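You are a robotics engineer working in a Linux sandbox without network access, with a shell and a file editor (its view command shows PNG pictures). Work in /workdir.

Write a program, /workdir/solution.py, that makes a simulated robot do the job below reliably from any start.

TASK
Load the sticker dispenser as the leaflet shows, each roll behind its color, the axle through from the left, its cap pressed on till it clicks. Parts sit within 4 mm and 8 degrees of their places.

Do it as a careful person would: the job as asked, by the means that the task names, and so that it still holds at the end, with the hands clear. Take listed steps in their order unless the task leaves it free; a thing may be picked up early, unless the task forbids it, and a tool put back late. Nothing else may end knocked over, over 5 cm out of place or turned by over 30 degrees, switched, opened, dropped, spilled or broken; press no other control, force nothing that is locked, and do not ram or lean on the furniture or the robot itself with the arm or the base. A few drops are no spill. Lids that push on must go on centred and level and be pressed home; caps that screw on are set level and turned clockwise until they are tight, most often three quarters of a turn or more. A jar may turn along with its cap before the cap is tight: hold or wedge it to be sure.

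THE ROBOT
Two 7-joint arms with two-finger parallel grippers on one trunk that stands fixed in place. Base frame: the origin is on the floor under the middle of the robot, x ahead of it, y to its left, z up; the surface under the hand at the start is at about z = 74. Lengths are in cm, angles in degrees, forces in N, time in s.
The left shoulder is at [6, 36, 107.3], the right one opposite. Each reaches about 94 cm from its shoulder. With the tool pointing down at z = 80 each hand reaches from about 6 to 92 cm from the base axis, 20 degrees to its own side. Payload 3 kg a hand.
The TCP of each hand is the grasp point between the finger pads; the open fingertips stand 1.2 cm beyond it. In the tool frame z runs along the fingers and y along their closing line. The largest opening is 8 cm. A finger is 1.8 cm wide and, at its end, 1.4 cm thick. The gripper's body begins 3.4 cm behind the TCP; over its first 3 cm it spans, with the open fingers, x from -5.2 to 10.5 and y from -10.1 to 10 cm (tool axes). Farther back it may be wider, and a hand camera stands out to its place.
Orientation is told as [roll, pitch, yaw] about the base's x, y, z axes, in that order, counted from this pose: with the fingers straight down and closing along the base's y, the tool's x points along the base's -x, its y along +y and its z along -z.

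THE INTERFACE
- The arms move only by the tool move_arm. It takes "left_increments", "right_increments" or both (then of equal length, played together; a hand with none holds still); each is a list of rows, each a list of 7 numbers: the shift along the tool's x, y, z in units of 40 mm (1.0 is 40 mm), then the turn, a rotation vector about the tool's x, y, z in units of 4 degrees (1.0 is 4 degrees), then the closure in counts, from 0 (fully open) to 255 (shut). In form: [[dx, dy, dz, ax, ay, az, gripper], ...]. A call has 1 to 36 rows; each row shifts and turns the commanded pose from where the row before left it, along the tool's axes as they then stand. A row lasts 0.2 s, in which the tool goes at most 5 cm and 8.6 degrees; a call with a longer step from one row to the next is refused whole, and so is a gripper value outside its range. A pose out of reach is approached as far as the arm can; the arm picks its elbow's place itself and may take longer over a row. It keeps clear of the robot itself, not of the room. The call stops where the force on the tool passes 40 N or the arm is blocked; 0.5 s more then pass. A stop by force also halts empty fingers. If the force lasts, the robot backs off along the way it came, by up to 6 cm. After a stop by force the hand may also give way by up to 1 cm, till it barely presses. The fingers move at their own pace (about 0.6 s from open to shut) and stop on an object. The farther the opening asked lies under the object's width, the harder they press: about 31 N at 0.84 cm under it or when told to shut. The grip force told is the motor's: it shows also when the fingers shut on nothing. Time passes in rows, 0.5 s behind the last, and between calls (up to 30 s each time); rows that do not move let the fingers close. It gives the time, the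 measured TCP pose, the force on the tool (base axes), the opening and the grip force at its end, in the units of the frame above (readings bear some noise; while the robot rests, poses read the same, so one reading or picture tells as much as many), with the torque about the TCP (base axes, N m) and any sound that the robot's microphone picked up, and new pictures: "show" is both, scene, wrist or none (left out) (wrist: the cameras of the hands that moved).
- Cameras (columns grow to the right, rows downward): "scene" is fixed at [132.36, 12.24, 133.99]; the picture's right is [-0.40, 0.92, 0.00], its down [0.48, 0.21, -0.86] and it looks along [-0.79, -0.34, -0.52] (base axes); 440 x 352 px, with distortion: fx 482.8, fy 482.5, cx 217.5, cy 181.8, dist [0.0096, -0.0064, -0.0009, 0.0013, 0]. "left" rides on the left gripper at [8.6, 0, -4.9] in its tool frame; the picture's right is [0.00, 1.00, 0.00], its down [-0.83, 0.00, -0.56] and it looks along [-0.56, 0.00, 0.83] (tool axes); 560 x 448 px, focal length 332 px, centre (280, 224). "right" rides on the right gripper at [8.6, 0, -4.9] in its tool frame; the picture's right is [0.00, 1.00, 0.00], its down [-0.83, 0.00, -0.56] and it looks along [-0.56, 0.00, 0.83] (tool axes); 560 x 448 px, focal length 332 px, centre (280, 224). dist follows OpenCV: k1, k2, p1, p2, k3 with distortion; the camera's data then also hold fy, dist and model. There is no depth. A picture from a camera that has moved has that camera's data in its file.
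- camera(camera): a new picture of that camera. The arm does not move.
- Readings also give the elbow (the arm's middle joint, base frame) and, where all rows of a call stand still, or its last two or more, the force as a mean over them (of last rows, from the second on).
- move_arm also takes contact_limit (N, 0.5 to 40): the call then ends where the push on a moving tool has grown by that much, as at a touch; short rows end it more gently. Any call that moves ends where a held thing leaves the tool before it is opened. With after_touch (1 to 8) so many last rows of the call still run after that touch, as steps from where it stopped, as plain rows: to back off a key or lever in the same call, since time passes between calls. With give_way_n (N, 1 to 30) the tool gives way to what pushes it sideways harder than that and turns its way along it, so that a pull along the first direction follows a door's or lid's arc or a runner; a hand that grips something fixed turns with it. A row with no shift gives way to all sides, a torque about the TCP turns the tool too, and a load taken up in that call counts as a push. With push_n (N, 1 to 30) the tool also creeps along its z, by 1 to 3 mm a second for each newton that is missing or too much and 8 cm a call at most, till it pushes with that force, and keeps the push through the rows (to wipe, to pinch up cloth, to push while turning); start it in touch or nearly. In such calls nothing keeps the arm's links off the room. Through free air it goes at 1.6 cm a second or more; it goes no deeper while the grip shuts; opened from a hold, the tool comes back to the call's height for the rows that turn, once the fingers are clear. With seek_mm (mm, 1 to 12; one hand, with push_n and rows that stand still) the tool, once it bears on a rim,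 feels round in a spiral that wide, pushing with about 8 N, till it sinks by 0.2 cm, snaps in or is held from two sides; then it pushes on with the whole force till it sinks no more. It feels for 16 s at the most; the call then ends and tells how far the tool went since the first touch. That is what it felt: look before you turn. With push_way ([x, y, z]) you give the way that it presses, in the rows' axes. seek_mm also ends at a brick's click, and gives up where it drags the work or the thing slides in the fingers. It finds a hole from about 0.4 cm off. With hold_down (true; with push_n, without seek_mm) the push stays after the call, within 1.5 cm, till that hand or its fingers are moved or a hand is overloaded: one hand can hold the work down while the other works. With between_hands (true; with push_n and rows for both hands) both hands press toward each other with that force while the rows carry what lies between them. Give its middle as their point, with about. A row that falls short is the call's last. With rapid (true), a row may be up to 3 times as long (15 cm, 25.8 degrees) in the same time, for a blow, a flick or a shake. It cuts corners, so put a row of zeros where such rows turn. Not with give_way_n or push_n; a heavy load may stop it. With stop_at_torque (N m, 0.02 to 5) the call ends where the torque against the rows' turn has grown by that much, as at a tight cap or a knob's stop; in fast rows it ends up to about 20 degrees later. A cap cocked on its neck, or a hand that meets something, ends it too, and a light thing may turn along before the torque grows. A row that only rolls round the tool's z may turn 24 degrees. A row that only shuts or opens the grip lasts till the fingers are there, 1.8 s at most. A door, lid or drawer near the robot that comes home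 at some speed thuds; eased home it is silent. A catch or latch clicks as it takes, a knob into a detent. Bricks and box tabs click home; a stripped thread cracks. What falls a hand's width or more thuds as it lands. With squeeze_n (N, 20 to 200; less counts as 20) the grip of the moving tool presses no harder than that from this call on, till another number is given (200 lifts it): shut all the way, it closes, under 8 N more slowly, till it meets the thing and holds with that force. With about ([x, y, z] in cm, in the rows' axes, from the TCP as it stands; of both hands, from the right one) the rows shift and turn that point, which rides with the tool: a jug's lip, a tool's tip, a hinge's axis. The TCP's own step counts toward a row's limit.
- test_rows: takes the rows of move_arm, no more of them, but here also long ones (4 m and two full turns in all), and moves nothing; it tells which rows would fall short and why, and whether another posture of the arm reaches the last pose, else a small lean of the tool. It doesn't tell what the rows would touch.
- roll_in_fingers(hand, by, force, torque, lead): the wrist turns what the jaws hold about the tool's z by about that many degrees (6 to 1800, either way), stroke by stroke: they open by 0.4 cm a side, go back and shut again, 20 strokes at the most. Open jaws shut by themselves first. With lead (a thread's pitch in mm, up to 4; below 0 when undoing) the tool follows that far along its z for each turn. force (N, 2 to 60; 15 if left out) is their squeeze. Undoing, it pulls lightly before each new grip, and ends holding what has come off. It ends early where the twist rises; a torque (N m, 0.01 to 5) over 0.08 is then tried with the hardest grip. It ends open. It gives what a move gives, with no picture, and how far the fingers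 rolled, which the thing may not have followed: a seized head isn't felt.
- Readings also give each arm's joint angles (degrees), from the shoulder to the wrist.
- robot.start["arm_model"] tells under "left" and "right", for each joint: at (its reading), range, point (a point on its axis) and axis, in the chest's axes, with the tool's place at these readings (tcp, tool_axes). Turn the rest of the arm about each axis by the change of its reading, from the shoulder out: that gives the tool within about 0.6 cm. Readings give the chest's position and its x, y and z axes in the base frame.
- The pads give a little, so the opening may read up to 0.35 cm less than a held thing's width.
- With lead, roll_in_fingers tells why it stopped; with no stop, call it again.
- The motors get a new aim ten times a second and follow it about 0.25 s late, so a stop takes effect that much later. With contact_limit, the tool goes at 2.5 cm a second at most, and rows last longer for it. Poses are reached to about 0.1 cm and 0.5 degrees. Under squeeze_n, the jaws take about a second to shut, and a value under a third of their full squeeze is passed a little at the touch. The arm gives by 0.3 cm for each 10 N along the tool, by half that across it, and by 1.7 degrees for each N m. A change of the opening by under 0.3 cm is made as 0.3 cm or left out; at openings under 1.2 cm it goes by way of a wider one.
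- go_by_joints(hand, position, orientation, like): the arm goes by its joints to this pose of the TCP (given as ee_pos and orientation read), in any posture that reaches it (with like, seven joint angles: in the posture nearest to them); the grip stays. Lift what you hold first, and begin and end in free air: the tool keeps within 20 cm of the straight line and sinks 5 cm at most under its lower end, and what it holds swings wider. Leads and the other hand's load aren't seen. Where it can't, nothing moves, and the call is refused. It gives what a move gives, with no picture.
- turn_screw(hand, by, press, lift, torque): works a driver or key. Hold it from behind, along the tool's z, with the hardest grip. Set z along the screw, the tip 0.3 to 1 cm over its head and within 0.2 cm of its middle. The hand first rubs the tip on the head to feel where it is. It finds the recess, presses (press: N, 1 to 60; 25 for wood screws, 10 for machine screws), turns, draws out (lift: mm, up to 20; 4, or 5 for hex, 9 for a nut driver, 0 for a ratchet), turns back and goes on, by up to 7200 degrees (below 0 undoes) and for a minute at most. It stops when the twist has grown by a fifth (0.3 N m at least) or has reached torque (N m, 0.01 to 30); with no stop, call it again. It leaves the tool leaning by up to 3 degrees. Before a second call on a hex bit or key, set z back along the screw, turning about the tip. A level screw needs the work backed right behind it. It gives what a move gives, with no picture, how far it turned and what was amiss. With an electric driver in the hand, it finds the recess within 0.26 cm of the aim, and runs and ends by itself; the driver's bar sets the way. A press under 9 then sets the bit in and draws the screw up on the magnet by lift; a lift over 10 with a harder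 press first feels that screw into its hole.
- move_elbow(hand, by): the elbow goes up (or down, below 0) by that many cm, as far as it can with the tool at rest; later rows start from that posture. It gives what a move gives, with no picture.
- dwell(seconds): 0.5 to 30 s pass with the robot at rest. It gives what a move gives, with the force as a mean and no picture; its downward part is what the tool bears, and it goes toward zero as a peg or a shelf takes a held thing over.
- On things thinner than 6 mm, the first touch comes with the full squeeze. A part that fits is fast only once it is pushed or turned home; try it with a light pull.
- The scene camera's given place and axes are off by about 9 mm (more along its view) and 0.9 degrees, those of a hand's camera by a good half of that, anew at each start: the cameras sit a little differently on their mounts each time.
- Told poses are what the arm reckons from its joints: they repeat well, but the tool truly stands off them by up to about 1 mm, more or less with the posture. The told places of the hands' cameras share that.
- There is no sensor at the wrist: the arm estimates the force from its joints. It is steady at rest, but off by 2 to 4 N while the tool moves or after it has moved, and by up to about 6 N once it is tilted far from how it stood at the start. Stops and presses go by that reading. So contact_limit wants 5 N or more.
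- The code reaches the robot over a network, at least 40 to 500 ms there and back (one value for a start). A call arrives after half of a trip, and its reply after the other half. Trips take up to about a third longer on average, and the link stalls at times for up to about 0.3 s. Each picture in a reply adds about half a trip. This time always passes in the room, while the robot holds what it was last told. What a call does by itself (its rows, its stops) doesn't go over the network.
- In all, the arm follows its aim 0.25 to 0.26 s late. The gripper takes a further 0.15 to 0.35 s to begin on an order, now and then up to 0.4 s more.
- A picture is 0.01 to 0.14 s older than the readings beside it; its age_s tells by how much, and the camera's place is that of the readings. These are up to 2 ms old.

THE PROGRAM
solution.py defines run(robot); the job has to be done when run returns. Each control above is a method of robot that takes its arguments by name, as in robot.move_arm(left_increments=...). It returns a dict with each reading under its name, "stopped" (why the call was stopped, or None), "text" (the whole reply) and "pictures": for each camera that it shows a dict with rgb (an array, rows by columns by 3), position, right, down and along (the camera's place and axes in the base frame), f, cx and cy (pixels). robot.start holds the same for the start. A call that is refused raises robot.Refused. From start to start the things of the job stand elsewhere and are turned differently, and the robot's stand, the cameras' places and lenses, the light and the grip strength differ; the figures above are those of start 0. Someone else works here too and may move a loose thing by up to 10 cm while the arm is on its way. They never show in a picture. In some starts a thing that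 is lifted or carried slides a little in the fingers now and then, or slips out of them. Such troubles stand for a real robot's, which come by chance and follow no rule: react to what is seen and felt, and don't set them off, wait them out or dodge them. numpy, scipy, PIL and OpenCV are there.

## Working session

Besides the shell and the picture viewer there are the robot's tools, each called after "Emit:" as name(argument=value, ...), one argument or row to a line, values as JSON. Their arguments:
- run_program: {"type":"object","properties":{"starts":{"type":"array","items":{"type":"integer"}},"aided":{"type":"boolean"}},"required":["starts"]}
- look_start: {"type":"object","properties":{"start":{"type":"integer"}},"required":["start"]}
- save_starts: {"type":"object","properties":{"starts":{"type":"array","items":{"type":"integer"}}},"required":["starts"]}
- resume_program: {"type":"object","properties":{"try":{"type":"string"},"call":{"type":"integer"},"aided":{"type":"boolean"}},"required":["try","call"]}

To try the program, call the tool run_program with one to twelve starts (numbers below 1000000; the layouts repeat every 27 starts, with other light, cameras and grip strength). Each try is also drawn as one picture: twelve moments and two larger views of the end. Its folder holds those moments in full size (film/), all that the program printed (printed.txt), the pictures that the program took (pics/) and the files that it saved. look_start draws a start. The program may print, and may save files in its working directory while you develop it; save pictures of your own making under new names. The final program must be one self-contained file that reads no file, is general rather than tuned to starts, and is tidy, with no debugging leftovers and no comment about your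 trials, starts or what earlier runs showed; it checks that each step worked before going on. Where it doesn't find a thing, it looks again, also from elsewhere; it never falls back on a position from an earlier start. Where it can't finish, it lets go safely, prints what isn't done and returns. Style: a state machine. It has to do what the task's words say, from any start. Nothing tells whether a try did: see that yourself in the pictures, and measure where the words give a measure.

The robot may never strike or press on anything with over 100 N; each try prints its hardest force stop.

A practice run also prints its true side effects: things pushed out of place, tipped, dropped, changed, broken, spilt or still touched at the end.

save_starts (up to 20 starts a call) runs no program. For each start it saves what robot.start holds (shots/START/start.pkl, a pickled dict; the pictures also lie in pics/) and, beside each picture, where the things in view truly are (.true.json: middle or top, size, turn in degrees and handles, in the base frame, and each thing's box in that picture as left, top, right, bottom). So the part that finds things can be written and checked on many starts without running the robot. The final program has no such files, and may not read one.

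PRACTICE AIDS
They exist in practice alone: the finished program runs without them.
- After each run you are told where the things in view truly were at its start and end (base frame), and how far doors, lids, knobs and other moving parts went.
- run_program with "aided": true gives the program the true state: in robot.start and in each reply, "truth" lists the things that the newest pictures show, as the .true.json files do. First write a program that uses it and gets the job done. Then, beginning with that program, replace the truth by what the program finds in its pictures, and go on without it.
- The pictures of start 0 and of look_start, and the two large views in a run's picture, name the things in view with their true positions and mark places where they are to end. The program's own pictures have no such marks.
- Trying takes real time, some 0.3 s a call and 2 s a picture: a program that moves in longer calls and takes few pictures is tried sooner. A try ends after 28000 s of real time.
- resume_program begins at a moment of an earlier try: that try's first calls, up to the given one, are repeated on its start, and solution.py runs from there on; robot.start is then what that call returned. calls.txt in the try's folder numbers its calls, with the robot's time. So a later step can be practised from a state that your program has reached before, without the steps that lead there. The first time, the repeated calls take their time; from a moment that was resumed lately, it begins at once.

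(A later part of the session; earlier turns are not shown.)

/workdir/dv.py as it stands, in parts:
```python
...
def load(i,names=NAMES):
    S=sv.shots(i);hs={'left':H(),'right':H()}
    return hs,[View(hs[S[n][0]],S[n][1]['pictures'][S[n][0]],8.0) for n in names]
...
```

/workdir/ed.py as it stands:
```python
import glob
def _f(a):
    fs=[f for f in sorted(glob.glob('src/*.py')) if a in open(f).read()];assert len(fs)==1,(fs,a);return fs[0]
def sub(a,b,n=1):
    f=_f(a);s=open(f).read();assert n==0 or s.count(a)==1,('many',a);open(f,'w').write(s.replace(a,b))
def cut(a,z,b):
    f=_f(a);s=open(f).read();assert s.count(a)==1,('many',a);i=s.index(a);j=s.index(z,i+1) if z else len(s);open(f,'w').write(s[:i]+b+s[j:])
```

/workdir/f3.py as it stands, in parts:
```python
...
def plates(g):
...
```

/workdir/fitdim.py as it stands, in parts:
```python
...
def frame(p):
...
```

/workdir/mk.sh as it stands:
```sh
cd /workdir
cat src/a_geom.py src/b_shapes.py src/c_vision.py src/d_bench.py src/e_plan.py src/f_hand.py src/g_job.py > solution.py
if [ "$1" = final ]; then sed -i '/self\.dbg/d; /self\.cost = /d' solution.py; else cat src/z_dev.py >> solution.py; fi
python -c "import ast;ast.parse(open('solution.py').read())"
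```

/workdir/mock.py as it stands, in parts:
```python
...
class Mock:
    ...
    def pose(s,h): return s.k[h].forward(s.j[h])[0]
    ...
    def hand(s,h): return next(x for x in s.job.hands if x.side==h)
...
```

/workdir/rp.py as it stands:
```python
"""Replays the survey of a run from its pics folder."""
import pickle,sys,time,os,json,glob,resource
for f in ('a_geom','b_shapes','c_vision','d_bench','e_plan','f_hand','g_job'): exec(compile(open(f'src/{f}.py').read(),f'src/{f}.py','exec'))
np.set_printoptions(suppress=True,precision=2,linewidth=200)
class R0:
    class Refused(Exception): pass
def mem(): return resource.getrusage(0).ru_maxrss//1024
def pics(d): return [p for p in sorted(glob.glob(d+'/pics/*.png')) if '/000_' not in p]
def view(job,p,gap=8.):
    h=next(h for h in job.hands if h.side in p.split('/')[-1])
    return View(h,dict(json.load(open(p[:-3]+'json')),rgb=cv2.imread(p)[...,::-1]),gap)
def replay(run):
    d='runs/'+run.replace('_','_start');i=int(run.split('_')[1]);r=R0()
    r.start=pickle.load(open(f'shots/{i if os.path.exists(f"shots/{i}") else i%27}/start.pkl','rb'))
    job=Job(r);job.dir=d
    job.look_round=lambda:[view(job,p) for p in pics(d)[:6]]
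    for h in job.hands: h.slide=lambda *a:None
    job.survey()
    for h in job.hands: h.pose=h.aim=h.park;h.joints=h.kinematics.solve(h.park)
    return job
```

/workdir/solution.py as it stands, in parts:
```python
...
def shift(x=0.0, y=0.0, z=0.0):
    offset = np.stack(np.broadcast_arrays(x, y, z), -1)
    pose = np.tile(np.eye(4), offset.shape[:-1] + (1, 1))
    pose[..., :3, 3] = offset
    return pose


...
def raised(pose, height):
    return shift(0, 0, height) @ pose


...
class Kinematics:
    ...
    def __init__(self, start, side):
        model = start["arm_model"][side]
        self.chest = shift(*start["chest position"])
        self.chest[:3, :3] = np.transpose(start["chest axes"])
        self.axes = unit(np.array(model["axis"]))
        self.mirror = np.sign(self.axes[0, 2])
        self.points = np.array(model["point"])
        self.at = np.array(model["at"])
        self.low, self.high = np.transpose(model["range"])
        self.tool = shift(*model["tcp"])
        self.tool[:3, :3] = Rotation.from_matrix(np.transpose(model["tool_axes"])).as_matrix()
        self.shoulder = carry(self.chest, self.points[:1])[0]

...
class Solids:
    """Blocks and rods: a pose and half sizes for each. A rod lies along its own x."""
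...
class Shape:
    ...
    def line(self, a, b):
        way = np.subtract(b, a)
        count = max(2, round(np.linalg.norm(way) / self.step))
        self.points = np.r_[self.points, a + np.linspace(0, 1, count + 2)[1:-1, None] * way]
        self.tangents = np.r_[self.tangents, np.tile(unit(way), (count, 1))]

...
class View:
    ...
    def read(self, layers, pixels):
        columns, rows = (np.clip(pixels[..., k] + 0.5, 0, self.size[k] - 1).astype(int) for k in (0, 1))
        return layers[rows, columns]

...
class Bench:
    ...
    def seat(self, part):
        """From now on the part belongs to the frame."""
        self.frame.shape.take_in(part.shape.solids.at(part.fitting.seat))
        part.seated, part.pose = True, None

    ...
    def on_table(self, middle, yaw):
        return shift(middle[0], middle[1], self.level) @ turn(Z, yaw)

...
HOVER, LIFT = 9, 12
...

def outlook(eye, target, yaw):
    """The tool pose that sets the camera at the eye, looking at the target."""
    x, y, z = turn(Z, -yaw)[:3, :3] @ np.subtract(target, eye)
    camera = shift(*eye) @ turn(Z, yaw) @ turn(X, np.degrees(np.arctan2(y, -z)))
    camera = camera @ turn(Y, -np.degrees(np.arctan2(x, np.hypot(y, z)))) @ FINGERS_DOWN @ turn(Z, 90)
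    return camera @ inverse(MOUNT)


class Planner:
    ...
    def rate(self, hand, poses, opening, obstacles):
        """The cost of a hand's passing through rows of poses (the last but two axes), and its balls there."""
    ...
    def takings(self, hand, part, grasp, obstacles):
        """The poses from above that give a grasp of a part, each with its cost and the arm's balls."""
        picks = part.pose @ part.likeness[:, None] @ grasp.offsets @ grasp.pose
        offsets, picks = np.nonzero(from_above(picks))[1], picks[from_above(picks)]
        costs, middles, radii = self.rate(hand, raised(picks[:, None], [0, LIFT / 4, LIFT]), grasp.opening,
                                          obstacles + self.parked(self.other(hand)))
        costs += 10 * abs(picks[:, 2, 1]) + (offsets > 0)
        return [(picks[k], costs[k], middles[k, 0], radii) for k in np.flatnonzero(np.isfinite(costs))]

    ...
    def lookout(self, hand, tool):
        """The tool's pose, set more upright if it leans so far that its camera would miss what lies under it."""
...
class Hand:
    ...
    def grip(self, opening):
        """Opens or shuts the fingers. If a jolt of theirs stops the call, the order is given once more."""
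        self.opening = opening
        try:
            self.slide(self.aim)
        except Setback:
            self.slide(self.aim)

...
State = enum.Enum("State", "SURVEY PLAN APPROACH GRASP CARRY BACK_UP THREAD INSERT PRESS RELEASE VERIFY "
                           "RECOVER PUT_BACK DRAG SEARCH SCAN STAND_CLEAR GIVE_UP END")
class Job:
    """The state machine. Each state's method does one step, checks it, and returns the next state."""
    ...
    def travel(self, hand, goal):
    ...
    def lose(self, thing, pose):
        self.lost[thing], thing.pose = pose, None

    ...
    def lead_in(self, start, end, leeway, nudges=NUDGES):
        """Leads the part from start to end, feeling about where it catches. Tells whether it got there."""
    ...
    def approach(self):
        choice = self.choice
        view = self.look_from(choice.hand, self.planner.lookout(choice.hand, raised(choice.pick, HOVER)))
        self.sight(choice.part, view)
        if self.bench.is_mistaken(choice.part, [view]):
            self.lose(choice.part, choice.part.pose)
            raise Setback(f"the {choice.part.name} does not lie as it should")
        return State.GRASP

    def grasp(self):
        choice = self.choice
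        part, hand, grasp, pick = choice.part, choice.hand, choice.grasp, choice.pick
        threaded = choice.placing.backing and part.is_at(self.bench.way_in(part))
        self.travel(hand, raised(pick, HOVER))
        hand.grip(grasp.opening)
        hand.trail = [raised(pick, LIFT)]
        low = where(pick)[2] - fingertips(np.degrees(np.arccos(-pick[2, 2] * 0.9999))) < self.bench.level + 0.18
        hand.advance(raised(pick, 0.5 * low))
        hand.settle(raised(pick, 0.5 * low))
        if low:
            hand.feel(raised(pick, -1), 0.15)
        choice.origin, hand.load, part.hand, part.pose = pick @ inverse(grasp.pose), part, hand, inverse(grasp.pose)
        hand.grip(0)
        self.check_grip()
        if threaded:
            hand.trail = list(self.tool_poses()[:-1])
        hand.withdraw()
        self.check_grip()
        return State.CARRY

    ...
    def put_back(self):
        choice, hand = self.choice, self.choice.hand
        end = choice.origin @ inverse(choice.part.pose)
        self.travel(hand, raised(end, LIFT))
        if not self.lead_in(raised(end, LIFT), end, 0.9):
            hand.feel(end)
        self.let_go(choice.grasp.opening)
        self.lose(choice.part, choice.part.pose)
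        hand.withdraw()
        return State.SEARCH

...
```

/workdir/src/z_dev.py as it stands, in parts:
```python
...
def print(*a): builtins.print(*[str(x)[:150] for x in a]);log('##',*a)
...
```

View /workdir/v/a.png

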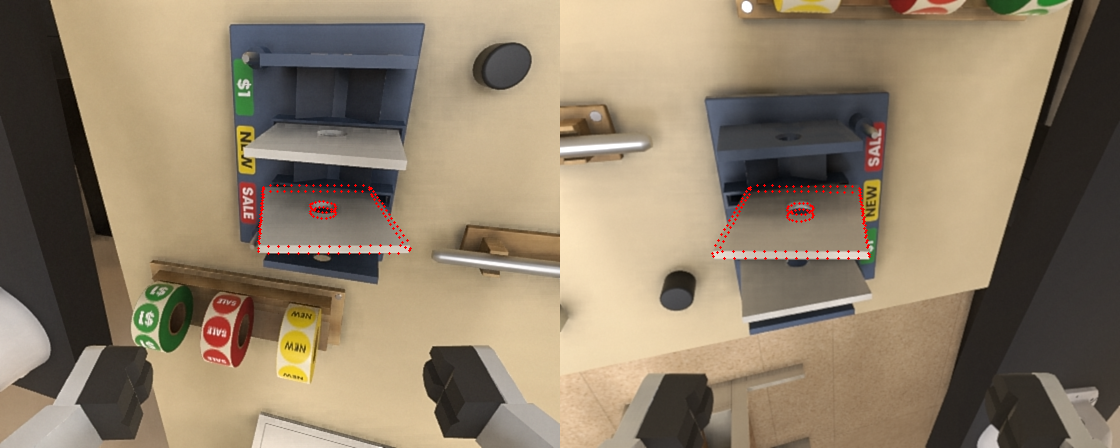

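```bash
cd /workdir && ls runs/045_start608/pics | grep png | tr '\n' ' ' | sed 's/.png//g'; echo; awk '{printf "%s:%s ", $1,substr($4,1,2)}' runs/045_start608/calls.txt | tr ' ' '\n' | grep ":ca" | tr '\n' ' '
```

```text
000_left 000_right 000_scene 008_right 012_right 016_right 022_left 025_left 029_left 035_right 058_right 061_right 076_right 080_right 083_right 089_left 093_left 107_left 117_left 123_right 134_right 146_right 152_left 162_left 171_left 174_left 184_left 196_left 200_left 215_left 227_left 230_left 243_left 267_left 271_left 288_left 294_right 305_right 340_right 346_left 358_right 361_right 364_right 371_left 374_left 386_left 401_left 406_left 
7:ca 10:ca 13:ca 18:ca 21:ca 24:ca 29:ca 46:ca 49:ca 61:ca 64:ca 67:ca 72:ca 75:ca 87:ca 96:ca 101:ca 111:ca 122:ca 127:ca 136:ca 144:ca 147:ca 156:ca 167:ca 170:ca 184:ca 195:ca 198:ca 210:ca 232:ca 235:ca 251:ca 257:ca 267:ca 300:ca 306:ca 317:ca 320:ca 323:ca 329:ca 332:ca 343:ca 358:ca 363:ca 
```

View /workdir/runs/045_start608/film.png

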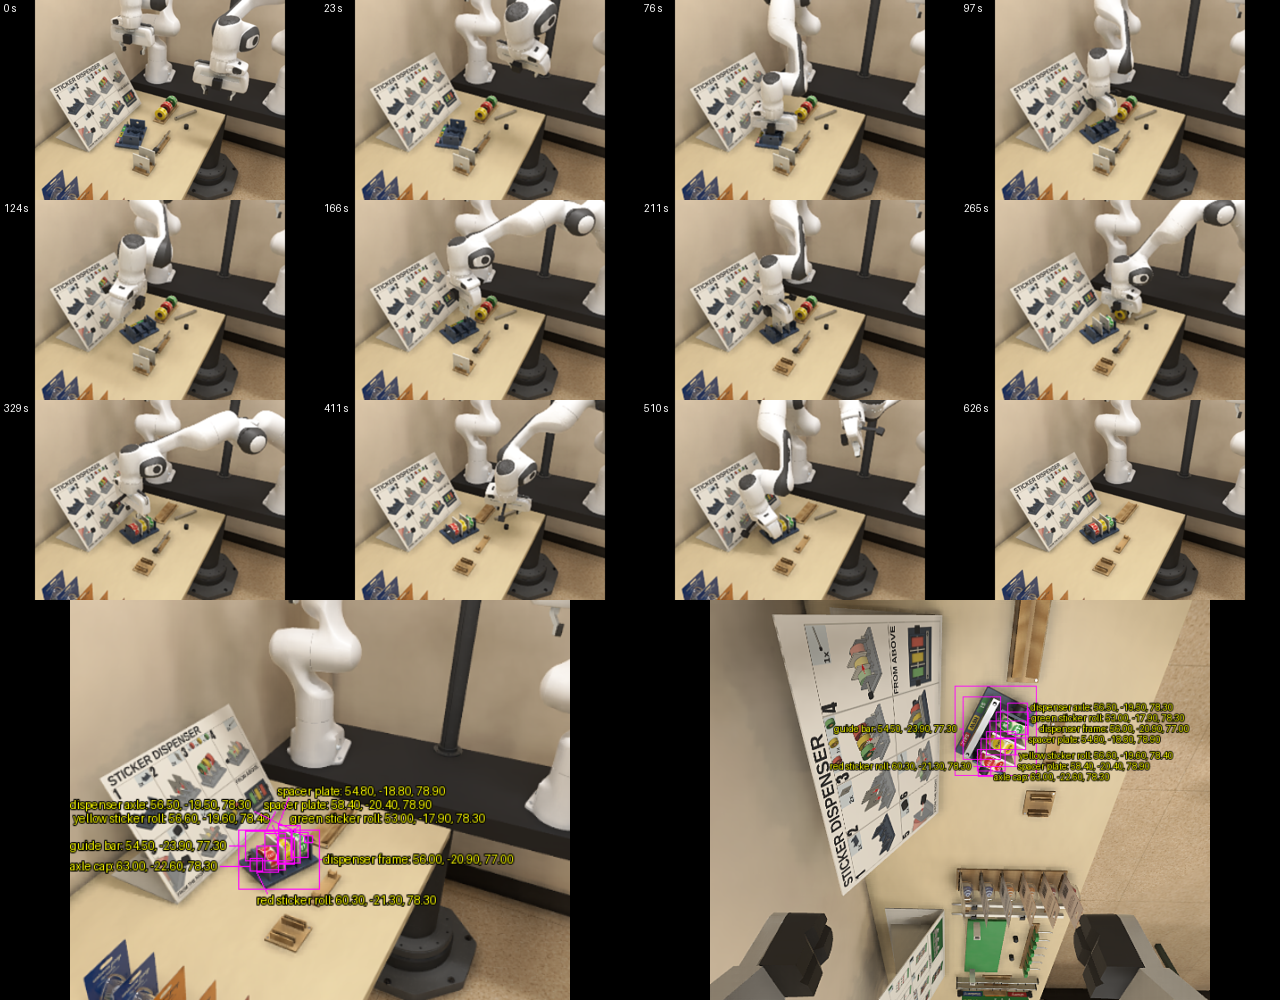

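```bash
cd /workdir && sed -n 300,345p runs/045_start608/calls.txt | tr '\n' ';'; python - <<'E'
import cv2,numpy as np,json
d='runs/045_start608/pics/'
n='008_right 346_left 358_right 364_right 371_left 374_left'.split()
im=[cv2.putText(cv2.imread(d+k+'.png'),k,(5,18),0,.6,(0,0,255),2) for k in n]
cv2.imwrite('v/a.png',np.vstack([np.hstack(im[i:i+3]) for i in (0,3)]))
for k in n: print(k,json.load(open(d+k+'.json')))
E
```

```text
300 518.2 s camera;301 523.3 s go_by_joints;302 524.5 s dwell;303 527.0 s go_by_joints;304 528.2 s dwell;305 529.7 s move_arm;306 529.9 s camera;307 531.0 s move_arm;308 533.3 s move_arm;309 537.7 s move_arm;310 538.6 s move_arm;311 540.5 s move_arm;312 541.6 s move_arm;313 544.0 s go_by_joints;314 545.2 s dwell;315 548.0 s go_by_joints;316 549.2 s dwell;317 549.5 s camera;318 552.6 s go_by_joints;319 553.8 s dwell;320 554.0 s camera;321 560.8 s go_by_joints;322 562.0 s dwell;323 562.3 s camera;324 565.1 s go_by_joints;325 566.3 s dwell;326 568.9 s go_by_joints;327 570.1 s dwell;328 571.5 s move_arm;329 571.8 s camera;330 577.6 s go_by_joints;331 578.8 s dwell;332 579.0 s camera;333 580.1 s move_arm;334 581.8 s move_arm;335 586.1 s move_arm;336 587.0 s move_arm;337 587.9 s move_arm;338 589.2 s move_arm;339 591.1 s move_arm;340 592.2 s move_arm;341 595.3 s go_by_joints;342 596.5 s dwell;343 596.7 s camera;344 598.0 s move_arm;345 601.7 s move_arm;008_right {'position': [43.86, -19.97, 116.97], 'right': [0.0025, 0.9997, 0.0274], 'down': [0.9973, -0.0045, 0.0727], 'along': [0.0728, 0.0273, -0.997], 'f': 332.4, 'cx': 280.0, 'cy': 224.0, 'age_s': 0.109}
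346_left {'position': [27.69, -1.59, 89.72], 'right': [0.5328, 0.8462, 0.0038], 'down': [0.7008, -0.4438, 0.5585], 'along': [0.4743, -0.2949, -0.8295], 'f': 332.4, 'cx': 280.0, 'cy': 224.0, 'age_s': 0.126}
358_right {'position': [40.81, -20.18, 102.93], 'right': [-0.9238, -0.3829, -0.0001], 'down': [-0.3396, 0.8193, 0.462], 'along': [-0.1769, 0.4268, -0.8869], 'f': 332.4, 'cx': 280.0, 'cy': 224.0, 'age_s': 0.101}
364_right {'position': [24.4, 4.5, 102.95], 'right': [0.7073, 0.7069, -0.0017], 'down': [0.6294, -0.6287, 0.4568], 'along': [0.3218, -0.3242, -0.8896], 'f': 332.4, 'cx': 280.0, 'cy': 224.0, 'age_s': 0.115}
371_left {'position': [21.29, -12.05, 102.84], 'right': [-0.3797, 0.9252, -0.0007], 'down': [0.8223, 0.3379, 0.4578], 'along': [0.4238, 0.1732, -0.8891], 'f': 332.4, 'cx': 280.0, 'cy': 224.0, 'age_s': 0.124}
374_left {'position': [32.54, -3.37, 89.74], 'right': [0.5374, 0.8434, -0.0001], 'down': [0.7001, -0.4461, 0.5575], 'along': [0.4701, -0.2997, -0.8302], 'f': 332.4, 'cx': 280.0, 'cy': 224.0, 'age_s': 0.106}
```

View /workdir/v/a.png

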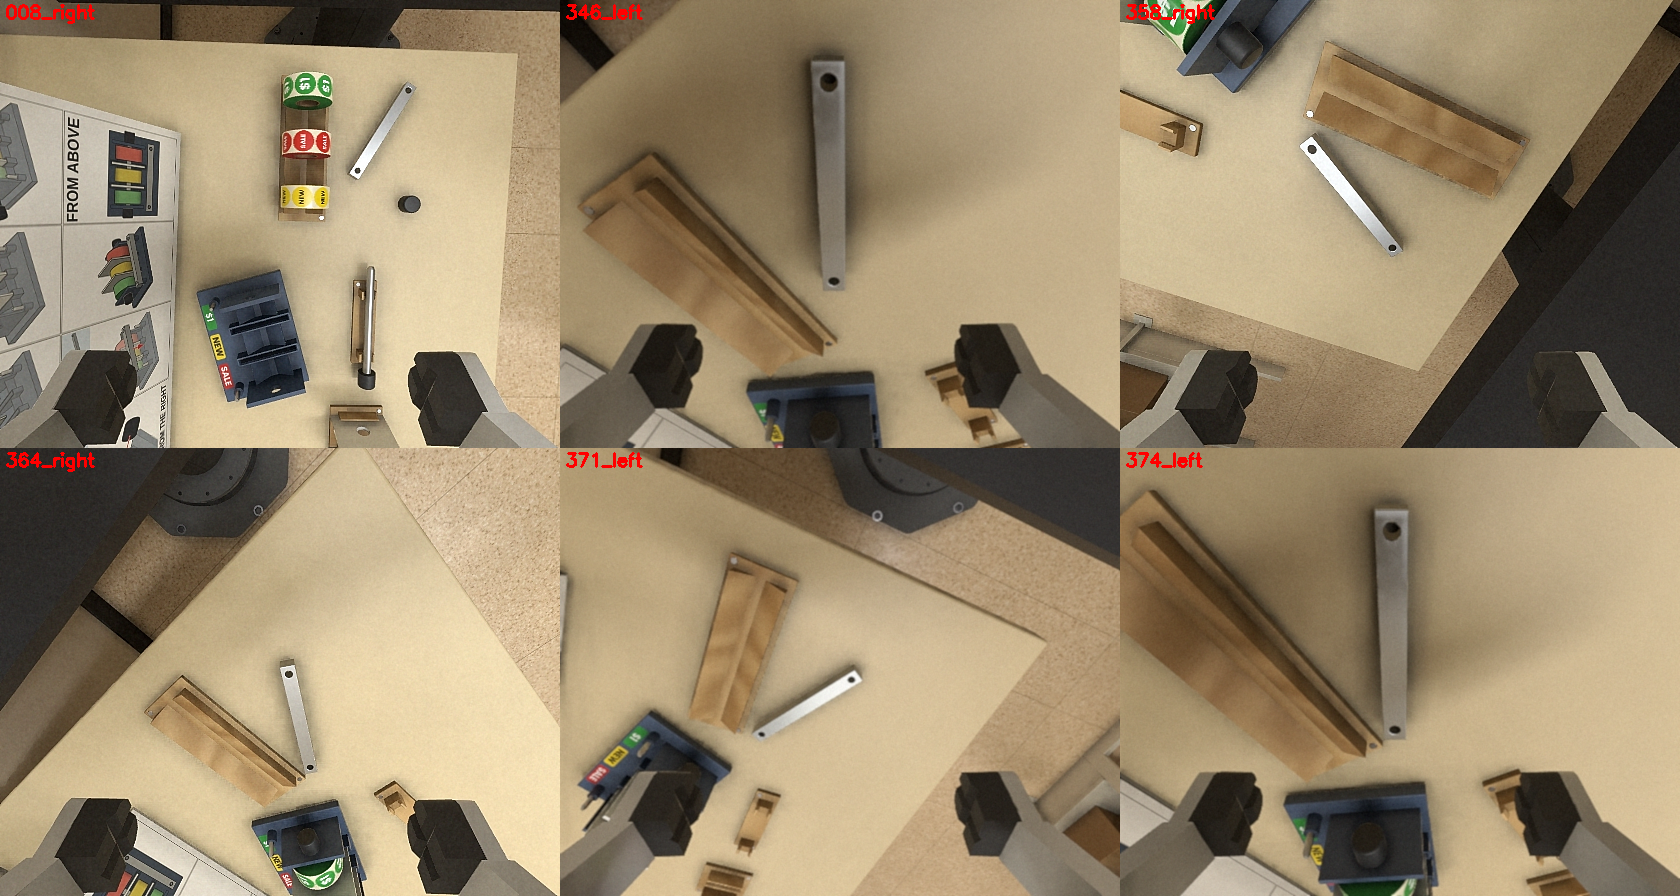

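```bash
cd /workdir && cp solution.py old/solution_045.py && cat > q.py <<'E'
from ed import *
sub('''def outlook(eye, target, yaw):''','''def drawn_up(tools, height):
    """Tool poses higher up, from which the jaws come down without moving along their closing line."""
    return raised(tools, height) @ shift(0, -np.multiply(height, tools[..., 2, 1]))


def outlook(eye, target, yaw):''')
sub('''self.rate(hand, raised(picks[:, None], [0, LIFT / 4, LIFT]), grasp.opening,''','''self.rate(hand, drawn_up(picks[:, None], [0, LIFT / 4, LIFT]), grasp.opening,''')
sub('''self.planner.lookout(choice.hand, raised(choice.pick, HOVER))''','''self.planner.lookout(choice.hand, drawn_up(choice.pick, HOVER))''')
sub('''        self.travel(hand, raised(pick, HOVER))
        hand.grip(grasp.opening)
        hand.trail = [raised(pick, LIFT)]
''','''        self.travel(hand, drawn_up(pick, HOVER))
        hand.grip(grasp.opening)
        hand.trail = [drawn_up(pick, LIFT)]
''')
sub('''        self.travel(hand, raised(end, LIFT))
        if not self.lead_in(raised(end, LIFT), end, 0.9):''','''        self.travel(hand, drawn_up(end, LIFT))
        if not self.lead_in(drawn_up(end, LIFT), end, 0.9):''')
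E
python q.py; sh mk.sh; sed -n 70,110p src/z_dev.py | cut -c1-240; grep -n "PLANNED.*roll" runs/044_start52[4-6]/log.txt | head -5; cat mc.sh
```

```text
        log('## DROP',c.part.name,round(t,2),where(p))
        v=unit(where(goal)-where(c.origin))*[1,1,0]*4*t*(1-t)*rng.random()*8+(t==0)*5*Z+rng.normal(size=3)*[.5,.5,0]
        h.opening=min(8,c.grasp.width+1.2);h.slide(shift(*v)@p,np.linalg.norm(v)/4+1e-3);h.grip(0)
        raise Setback('dropped')
    return _carry(job)
Job.carry=_drop
_insert=Job.insert;SKEW=False
def _skew(job):
    c=job.choice;b=job.bench.bar
    if SKEW and c.placing is b.fitting and 'skewed' not in LAST:
        LAST['skewed']=1;rng=LAST['rng'];a=rng.uniform(0,6.3);d=shift(.42*np.cos(a),.36*np.sin(a),-.5)@turn(Z,rng.uniform(-1.5,1.5));log('## SKEW',where(d),heading(d))
        b.pose=b.pose@d;doubt,b.doubt=b.doubt,None
        try: return _insert(job)
        finally: b.doubt=doubt
    return _insert(job)
Job.insert=_skew
_site=Planner.site;FDRAG=False
def _nosite(p):
    if FDRAG and 'fdrag' not in LAST: LAST['fdrag']=1;return None
    return _site(p)
Planner.site=_nosite
_due=Job.due
Job.due=lambda j:(lambda p:None if p and p.name==STOP else p)(_due(j))
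_locate=Bench.locate
def locate(b,thing,views,last,spots):
    st=_state(b);t=time.process_time();m=_locate(b,thing,views,last,spots);T=[t for v in views for t in v.raw['truth']]
    log('LOCATE',len(REC),thing.name,len(views),'%.2f'%m,str(b.dbg).replace('np.float64(','').replace(')',''),_err(thing,views[-1],T)[:150],where(thing.pose))
    scan=LAST['state']=='scan'
    REC.append(dict(st,name=thing.name,views=[v.raw for v in views],result=thing.pose,mark=m,middle=(65,-5) if scan else where(last),last=last,reach=50 if scan else 16))
    return m
Bench.locate=locate
_run=run
def run(robot):
    try: _run(Spy(robot))
    except Exception: builtins.print(traceback.format_exc()[-900:]);log('## CRASH')
    pickle.dump(REC,open('rec.pkl','wb'))
runs/044_start524/log.txt:152:PLANNED green roll left  0 [ 41.67 -13.08  78.35] -> [ 67.31 -15.91  74.  ] -45 0s
runs/044_start524/log.txt:182:PLANNED yellow roll right  1 [ 53.67 -12.8   78.35] -> [ 67.33 -15.9   74.  ] -44 0s
runs/044_start524/log.txt:215:PLANNED red roll right  0 [ 47.69 -12.99  78.35] -> [ 67.23 -15.93  73.99] -45 0s
runs/044_start524/log.txt:243:PLANNED red roll right  0 [ 47.64 -12.94  78.35] -> [ 67.23 -15.93  73.99] -45 0s
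runs/044_start524/log.txt:272:PLANNED red roll right  1 [ 46.46 -13.12  78.55] -> [ 67.23 -15.93  73.99] -45 0s
export OMP_NUM_THREADS=1; (python mock.py "$1" "$2" $(seq 100 2 126) > /tmp/m1 2>&1 & python mock.py "$1" "$2" $(seq 101 2 126) > /tmp/m2 2>&1; wait; sort -n /tmp/m1 /tmp/m2 | sed 's/  */ /g' > /tmp/mc; wc -l /tmp/mc)
```

```bash
cd /workdir && time sh mc.sh none "[0]" && cut -c1-110 /tmp/mc
```

```text
27 /tmp/mc
100 0 ok 4s arm0.3thr frame r9[43 -2]|Tcap l0[ 54 -18]
101 0 ok 4s arm4.8pre frame l0[ 42 -10]|Tcap r0[ 57 -30]
102 0 ok 6s arm-0.7thr frame l3[ 56 -20]|Tcap l0[51 0]
103 0 ok 4s arm5.2pre frame r5[37 -8]|Tcap l0[51 -9]
104 0 ok 5s arm0.3thr frame r3[ 57 -19]|Tcap l0[39 -3]
105 0 ok 6s arm-0.3rel frame r3[ 52 -26]|Tcap l0[36 -9]
106 0 ok 4s arm0.1thr frame r0[48 0]|Tcap r0[ 63 -21]
107 0 ok 4s arm0.4thr frame l1[60 3]|Tcap l0[ 69 -15]
108 0 ok 4s arm0.2thr frame r0[46 -5]|Tcap r0[ 57 -24]
109 0 ok 6s arm-0.2rel frame r0[ 60 -17]|Tcap l0[45 0]
110 0 ok 6s arm-0.3rel frame r0[ 53 -20]|Tcap l0[42 -3]
111 0 ok 4s arm1.3thr frame r3[ 56 -24]|Tcap l0[39 -6]
112 0 ok 4s arm1.5thr frame r0[ 46 -12]|Tcap r0[ 60 -12]
113 0 ok 4s arm-0.1thr frame r9[43 0]|Tcap r0[ 63 -18]
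114 0 ok 4s arm4.9pre frame r6[43 -7]|Tcap l0[ 60 -27]
115 0 ok 7s arm-0.7rel frame r3[ 54 -23]|Tcap l0[39 -6]
116 0 ok 6s arm-0.2rel frame r3[ 58 -19]|Tcap l0[36 -3]
117 0 ok 4s arm5.3pre frame r3[38 -6]|Tcap r0[ 60 -27]
118 0 ok 6s arm-0.2rel frame r0[ 59 -13]|Tcap l0[36 3]
119 0 ok 4s arm3.6thr frame r0[ 67 -16]|Tcap l0[60 6]
120 0 ok 4s arm2.5pre frame r9[45 -2]|Tcap l0[ 63 -21]
121 0 ok 6s arm-0.2rel frame r0[ 58 -18]|Tcap l0[42 0]
122 0 ok 6s arm-0.2rel frame r0[ 55 -21]|Tcap l0[45 0]
123 0 ok 6s arm-0.3thr frame r3[ 53 -23]|Tcap l0[36 -3]
124 0 ok 6s arm-0.2rel frame r0[ 58 -20]|Tcap l0[42 0]
125 0 ok 4s arm5.5pre frame r0[46 -6]|Tcap l0[75 -6]
126 0 ok 4s arm6.1pre frame r9[42 4]|Tcap r0[ 69 -12]
real	1m9.413s
user	2m11.140s
sys	0m0.665s
```

Emit:
run_program(
  starts=[600],
  aided=true,
)

```text
start 600: the program ran to its end; ended at 545 s after 330 calls; force stops 0; side effects: none; picture: runs/046_start600/film.png
truly, at the start (base frame, cm): dispenser frame middle [63.1, -24.6, 77.0], turned 26.0 degrees; green sticker roll middle [32.5, -22.4, 77.7], turned -29.0 degrees; yellow sticker roll middle [44.5, -21.3, 77.7], turned -30.0 degrees; red sticker roll middle [38.5, -21.8, 77.7], turned -28.0 degrees; spacer plate middle [76.8, -10.2, 78.3], turned -175.0 degrees; spacer plate middle [72.3, -10.6, 78.3], turned -175.0 degrees; dispenser axle middle [59.5, -11.2, 76.3], turned -85.0 degrees; guide bar middle [66.4, 1.5, 74.7], turned 6.0 degrees; axle cap middle [52.2, -0.7, 75.0], turned 92.0 degrees; leaflet middle [62.6, -45.9, 87.3], turned -177.0 degrees
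truly, at the end (base frame, cm): dispenser frame middle [43.1, -7.2, 77.0], turned -85.0 degrees; green sticker roll middle [44.2, -3.1, 78.3], turned 5.0 degrees; yellow sticker roll middle [44.6, -7.1, 78.3], turned 5.0 degrees; red sticker roll middle [44.9, -10.9, 78.4], turned 5.0 degrees; spacer plate middle [44.7, -9.1, 78.9], turned -85.0 degrees; spacer plate middle [44.4, -5.1, 78.9], turned 95.0 degrees; dispenser axle middle [44.5, -6.9, 78.3], turned 5.0 degrees; guide bar middle [39.7, -7.6, 77.3], turned 95.0 degrees; axle cap middle [45.2, -14.2, 78.3], turned -175.0 degrees
Setback in VERIFY: the red roll is not to be seen in its place
Setback in CARRY: stopped (left hand): the held thing left the tool; the commanded pose is now the measured one
The dispenser is loaded.
```

```bash
cd /workdir && sed -n 86,98p runs/045_start600/calls.txt | tr '\n' ';'; cat > t69.py <<'E'
from rp import *
job=replay('045_600');b=job.bench
st=dict(level=b.level,solids=[{k:v.tolist() for k,v in vars(s).items()} for s in (b.holders,b.bounds,b.margins)],things=[t.pose.tolist() for t in b.things],hands={h.side:(h.mount.pose.tolist(),h.table_colour.tolist()) for h in job.hands},arm=json.loads(json.dumps(job.robot.start['arm_model'],default=lambda a:a.tolist())))
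open('solution.py','a').write('''
ST=%r
_init=Job.__init__
def init(job,robot):
    robot.start=dict(robot.start);robot.start.setdefault('arm_model',ST['arm']);_init(job,robot)
Job.__init__=init
def survey(job):
    b=job.bench;b.level=ST['level'];b.holders,b.bounds,b.margins=[Solids(**s) for s in ST['solids']]
    for t,p in zip(b.things,ST['things']): t.pose=t.home=np.array(p)
    for h in job.hands: h.mount.pose,h.table_colour=map(np.array,ST['hands'][h.side])
    b.frame.pose=job.site=b.on_table([43.05,-6.97],-85.25);b.seat(b.plates[0]);job.surveyed=True
    job.lose(b.plates[1],raised(b.frame.pose@b.plates[1].fitting.seat,3))
    return State.SEARCH
Job.survey=survey;STOP='green roll'
'''%st)
E
sh mk.sh; python t69.py; grep -B6 -A3 "not to be seen in its place" runs/046_start600/log.txt | cut -c1-170; grep -c "roll is not to be seen in its place" runs/04*/printed.txt | grep -v ":0"
```

```text
86 151.6 s camera;87 152.7 s move_arm;88 154.7 s move_arm;89 155.4 s move_arm;90 156.2 s move_arm;91 157.4 s move_arm;92 160.3 s go_by_joints;93 161.4 s dwell;94 162.9 s move_arm;95 163.0 s camera;96 166.0 s go_by_joints;97 167.1 s dwell;98 167.1 s camera;VERIFY
  157 mo l 260.4 [44.73, -11.0, 88.49] F [-2.5, -0.3, 1.4] g 6.55   
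  158 mo l 261.4 [44.73, -11.0, 88.48] F [-2.5, -0.3, 1.5] g 8.01   
TRACK 29 veri frame  0.35 moved [ 0.03  0.02 -0.  ] [ 0.   0.  -0.1] err [ 0.14 -0.15 -0.01] yaw 0.5 tilt -0.0/0 
TRACK 30 veri red roll  0.16 moved [-0.  0.  0.] [0. 0. 0.] err [ 0.29 -0.2  -0.06] yaw 0.6 tilt 0.0/90 
TRACK 31 veri red roll  0.20 moved [0.24 0.01 0.04] [ 0.   0.  -0.2] err [ 0.54 -0.19 -0.02] yaw 0.4 tilt -0.0/90 
## Setback in VERIFY: the red roll is not to be seen in its place
RECOVER
  160 mo l 262.5 [44.73, -11.0, 88.48] F [-2.6, -0.3, 1.5] g 8.01   
SEARCH
runs/044_start523/printed.txt:1
runs/046_start600/printed.txt:1
```

Emit:
resume_program(
  try="045_start600",
  call=93,
  aided=true,
)

```text
start 600: the program ran to its end; ended at 248 s after 56 calls; force stops 0; side effects: sticker plate is still touched; picture: runs/047_start600/film.png
truly, at the start (base frame, cm): dispenser frame middle [63.1, -24.6, 77.0], turned 26.0 degrees; green sticker roll middle [32.5, -22.4, 77.7], turned -29.0 degrees; yellow sticker roll middle [44.5, -21.3, 77.7], turned -30.0 degrees; red sticker roll middle [38.5, -21.8, 77.7], turned -28.0 degrees; spacer plate middle [76.8, -10.2, 78.3], turned -175.0 degrees; spacer plate middle [72.3, -10.6, 78.3], turned -175.0 degrees; dispenser axle middle [59.5, -11.2, 76.3], turned -85.0 degrees; guide bar middle [66.4, 1.5, 74.7], turned 6.0 degrees; axle cap middle [52.2, -0.7, 75.0], turned 92.0 degrees; leaflet middle [62.6, -45.9, 87.3], turned -177.0 degrees
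truly, at the end (base frame, cm): dispenser frame middle [43.1, -7.0, 77.0], turned -85.0 degrees; green sticker roll middle [32.5, -22.4, 77.7], turned -29.0 degrees; yellow sticker roll middle [44.5, -21.3, 77.7], turned -30.0 degrees; red sticker roll middle [38.5, -21.8, 77.7], turned -28.0 degrees; spacer plate middle [47.4, -8.6, 91.0], turned -85.0 degrees; spacer plate middle [44.3, -4.9, 78.9], turned 95.0 degrees; dispenser axle middle [59.5, -11.2, 76.3], turned -85.0 degrees; guide bar middle [66.4, 1.5, 74.7], turned 6.0 degrees; axle cap middle [52.2, -0.7, 75.0], turned 92.0 degrees; leaflet middle [62.6, -45.9, 87.3], turned -177.0 degrees
Setback in GRASP: stopped in row 4 (left hand): the held thing left the tool; the commanded pose is now the measured one
Traceback (most recent call last):
  File "solution.py", line 2124, in run
    try: _run(Spy(robot))
         ~~~~^^^^^^^^^^^^
  File "solution.py", line 2021, in run
    Job(robot).run()
    ~~~~~~~~~~~~~~^^
  File "solution.py", line 1611, in run
    state = getattr(self, state.name.lower())()
  File "solution.py", line 2085, in _drop
    if 'rng' not in LAST: LAST['rng']=np.random.default_rng(int(sum(job.robot.start['left_ee_pos'])*100+job.robot.start['pictures']['left']['rgb'].sum()))
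                                                                                                        ~~~~~~~~~~~~~~~~~~~~~~~~~~~^^^^^^^^
KeyError: 'left'
```

```bash
cd /workdir && grep -v " go " runs/047_start600/log.txt | cut -c1-200
```

```text
SEARCH
  1 mo r 162.7 [37.58, -8.85, 97.13] F [-2.1, -0.9, 0.9] g 8.01   
LOCATE 0 right plate 4 0.61 [0.61, 0.0, 0.29, 0.25, 0.07, 0.44, 0.43, 0.07, 0.48, [0.67, 0.56, 0.61, 0.6]] err [ 0.06  0.13 -0.  ] yaw -0.3 tilt 0.9/14 [44.57 -8.86 79.73]
SEARCH
PLAN
PLANNED right plate left  0 [45.2  -8.84 82.15] -> [43.05 -6.97 74.  ] -85 0s
APPROACH
TRACK 1 appr right plate  0.54 moved [-0.14  0.04 -0.01] [0.  0.1 0.3] err [-0.08  0.18 -0.01] yaw -0.0 tilt 0.9/14 
GRASP
  17 mo l 189.3 [47.36, -8.74, 90.55] F [-1.3, 0.4, 1.4] g 8.01   
  18 mo l 190.1 [47.37, -8.74, 90.56] F [-1.4, 0.4, 1.4] g 8.01   
  19 mo l 194.3 [45.2, -9.02, 82.13] F [-1.2, -1.0, -0.1] g 8.01   
  20 mo l 195.1 [45.14, -8.92, 82.23] F [-1.0, -0.2, -0.2] g 8.01   
  21 mo l 196.0 [45.22, -8.95, 82.11] F [-0.9, 0.3, -0.4] g 8.01   
  22 mo l 196.8 [45.11, -8.98, 82.12] F [-0.6, 0.0, -0.3] g 8.01   
  23 mo l 198.5 [45.12, -8.98, 82.13] F [-0.7, 0.1, -0.3] g 6.99   
  24 mo l 199.8 [46.4, -8.86, 87.14] F [-2.2, 0.1, 0.6] g 4.99  row 4 (left hand): the held thing left the tool 
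## Setback in GRASP: stopped in row 4 (left hand): the held thing left the tool; the commanded pose is now the measured one
RECOVER
  25 mo l 200.6 [46.39, -8.87, 87.16] F [-2.1, 0.0, 0.8] g 0.0   
  26 mo l 201.3 [46.39, -8.87, 87.16] F [-2.1, 0.1, 0.8] g 0.0   
  27 mo l 202.3 [46.38, -8.86, 90.04] F [-3.0, -1.2, -0.3] g 0.0   
SEARCH
  43 mo l 227.4 [45.8, -1.81, 97.11] F [-0.8, 0.7, 0.5] g 8.01   
LOCATE 2 right plate 4 0.61 [0.61, 0.0, 0.3, 0.26, 0.03, 0.5, 0.5, 0.03, 0.5, [0.67, 0.6, 0.62, 0.6]] err [-0.11 -0.1   0.09] yaw -0.4 tilt -1.2/14 [44.72 -8.8  79.71]
SEARCH
PLAN
PLANNED right plate left  0 [45.33 -8.8  82.13] -> [43.05 -6.97 74.  ] -85 0s
APPROACH
TRACK 3 appr right plate  0.51 moved [ 0.15 -0.07 -0.01] [-0.  -0.2  0.8] err [ 0.04 -0.17  0.07] yaw 0.4 tilt -1.2/14 
GRASP
  48 mo l 235.8 [47.41, -8.71, 90.59] F [-1.3, 0.1, 1.8] g 8.01   
  49 mo l 236.6 [47.41, -8.71, 90.6] F [-1.4, 0.0, 1.8] g 8.01   
  50 mo l 240.8 [45.31, -8.89, 82.14] F [-2.0, 0.9, 1.4] g 8.01   
  51 mo l 241.6 [45.31, -8.88, 82.14] F [-1.6, 0.9, 1.8] g 8.01   
  52 mo l 242.4 [45.26, -9.01, 82.15] F [-0.2, 1.0, 1.4] g 8.01   
  53 mo l 243.1 [45.26, -8.9, 82.15] F [-0.3, 0.7, 1.5] g 8.01   
  54 mo l 244.8 [45.27, -8.9, 82.14] F [-0.4, 0.7, 1.4] g 6.99   
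  55 mo l 246.6 [47.32, -8.7, 90.59] F [-2.1, 0.5, 0.7] g 6.99   
  56 mo l 247.6 [48.03, -8.63, 93.48] F [-1.1, 0.3, 0.8] g 6.99   
## CRASH
```

```bash
cd /workdir && sh mk.sh final; awk 'length>120' solution.py | wc -l; tail -5 solution.py; grep -c "dbg\|pickle\|truth\|ST=" solution.py; python - <<'E'
import ast,re
s=open('solution.py').read();t=ast.parse(s)
names=set()
for n in ast.walk(t):
    if isinstance(n,(ast.FunctionDef,ast.ClassDef)): names.add(n.name)
    if isinstance(n,(ast.Import,ast.ImportFrom)): names|={a.asname or a.name for a in n.names}
for n in t.body:
    if isinstance(n,ast.Assign): names|={x.id for x in ast.walk(n) if isinstance(x,ast.Name) and isinstance(x.ctx,ast.Store)}
print([n for n in names if len(re.findall(r'\b'+n+r'\b',s,re.I))<2])
E
```

```text
0
        return State.END


def run(robot):
    Job(robot).run()
0
['ndimage', '__getitem__', '__add__']
```

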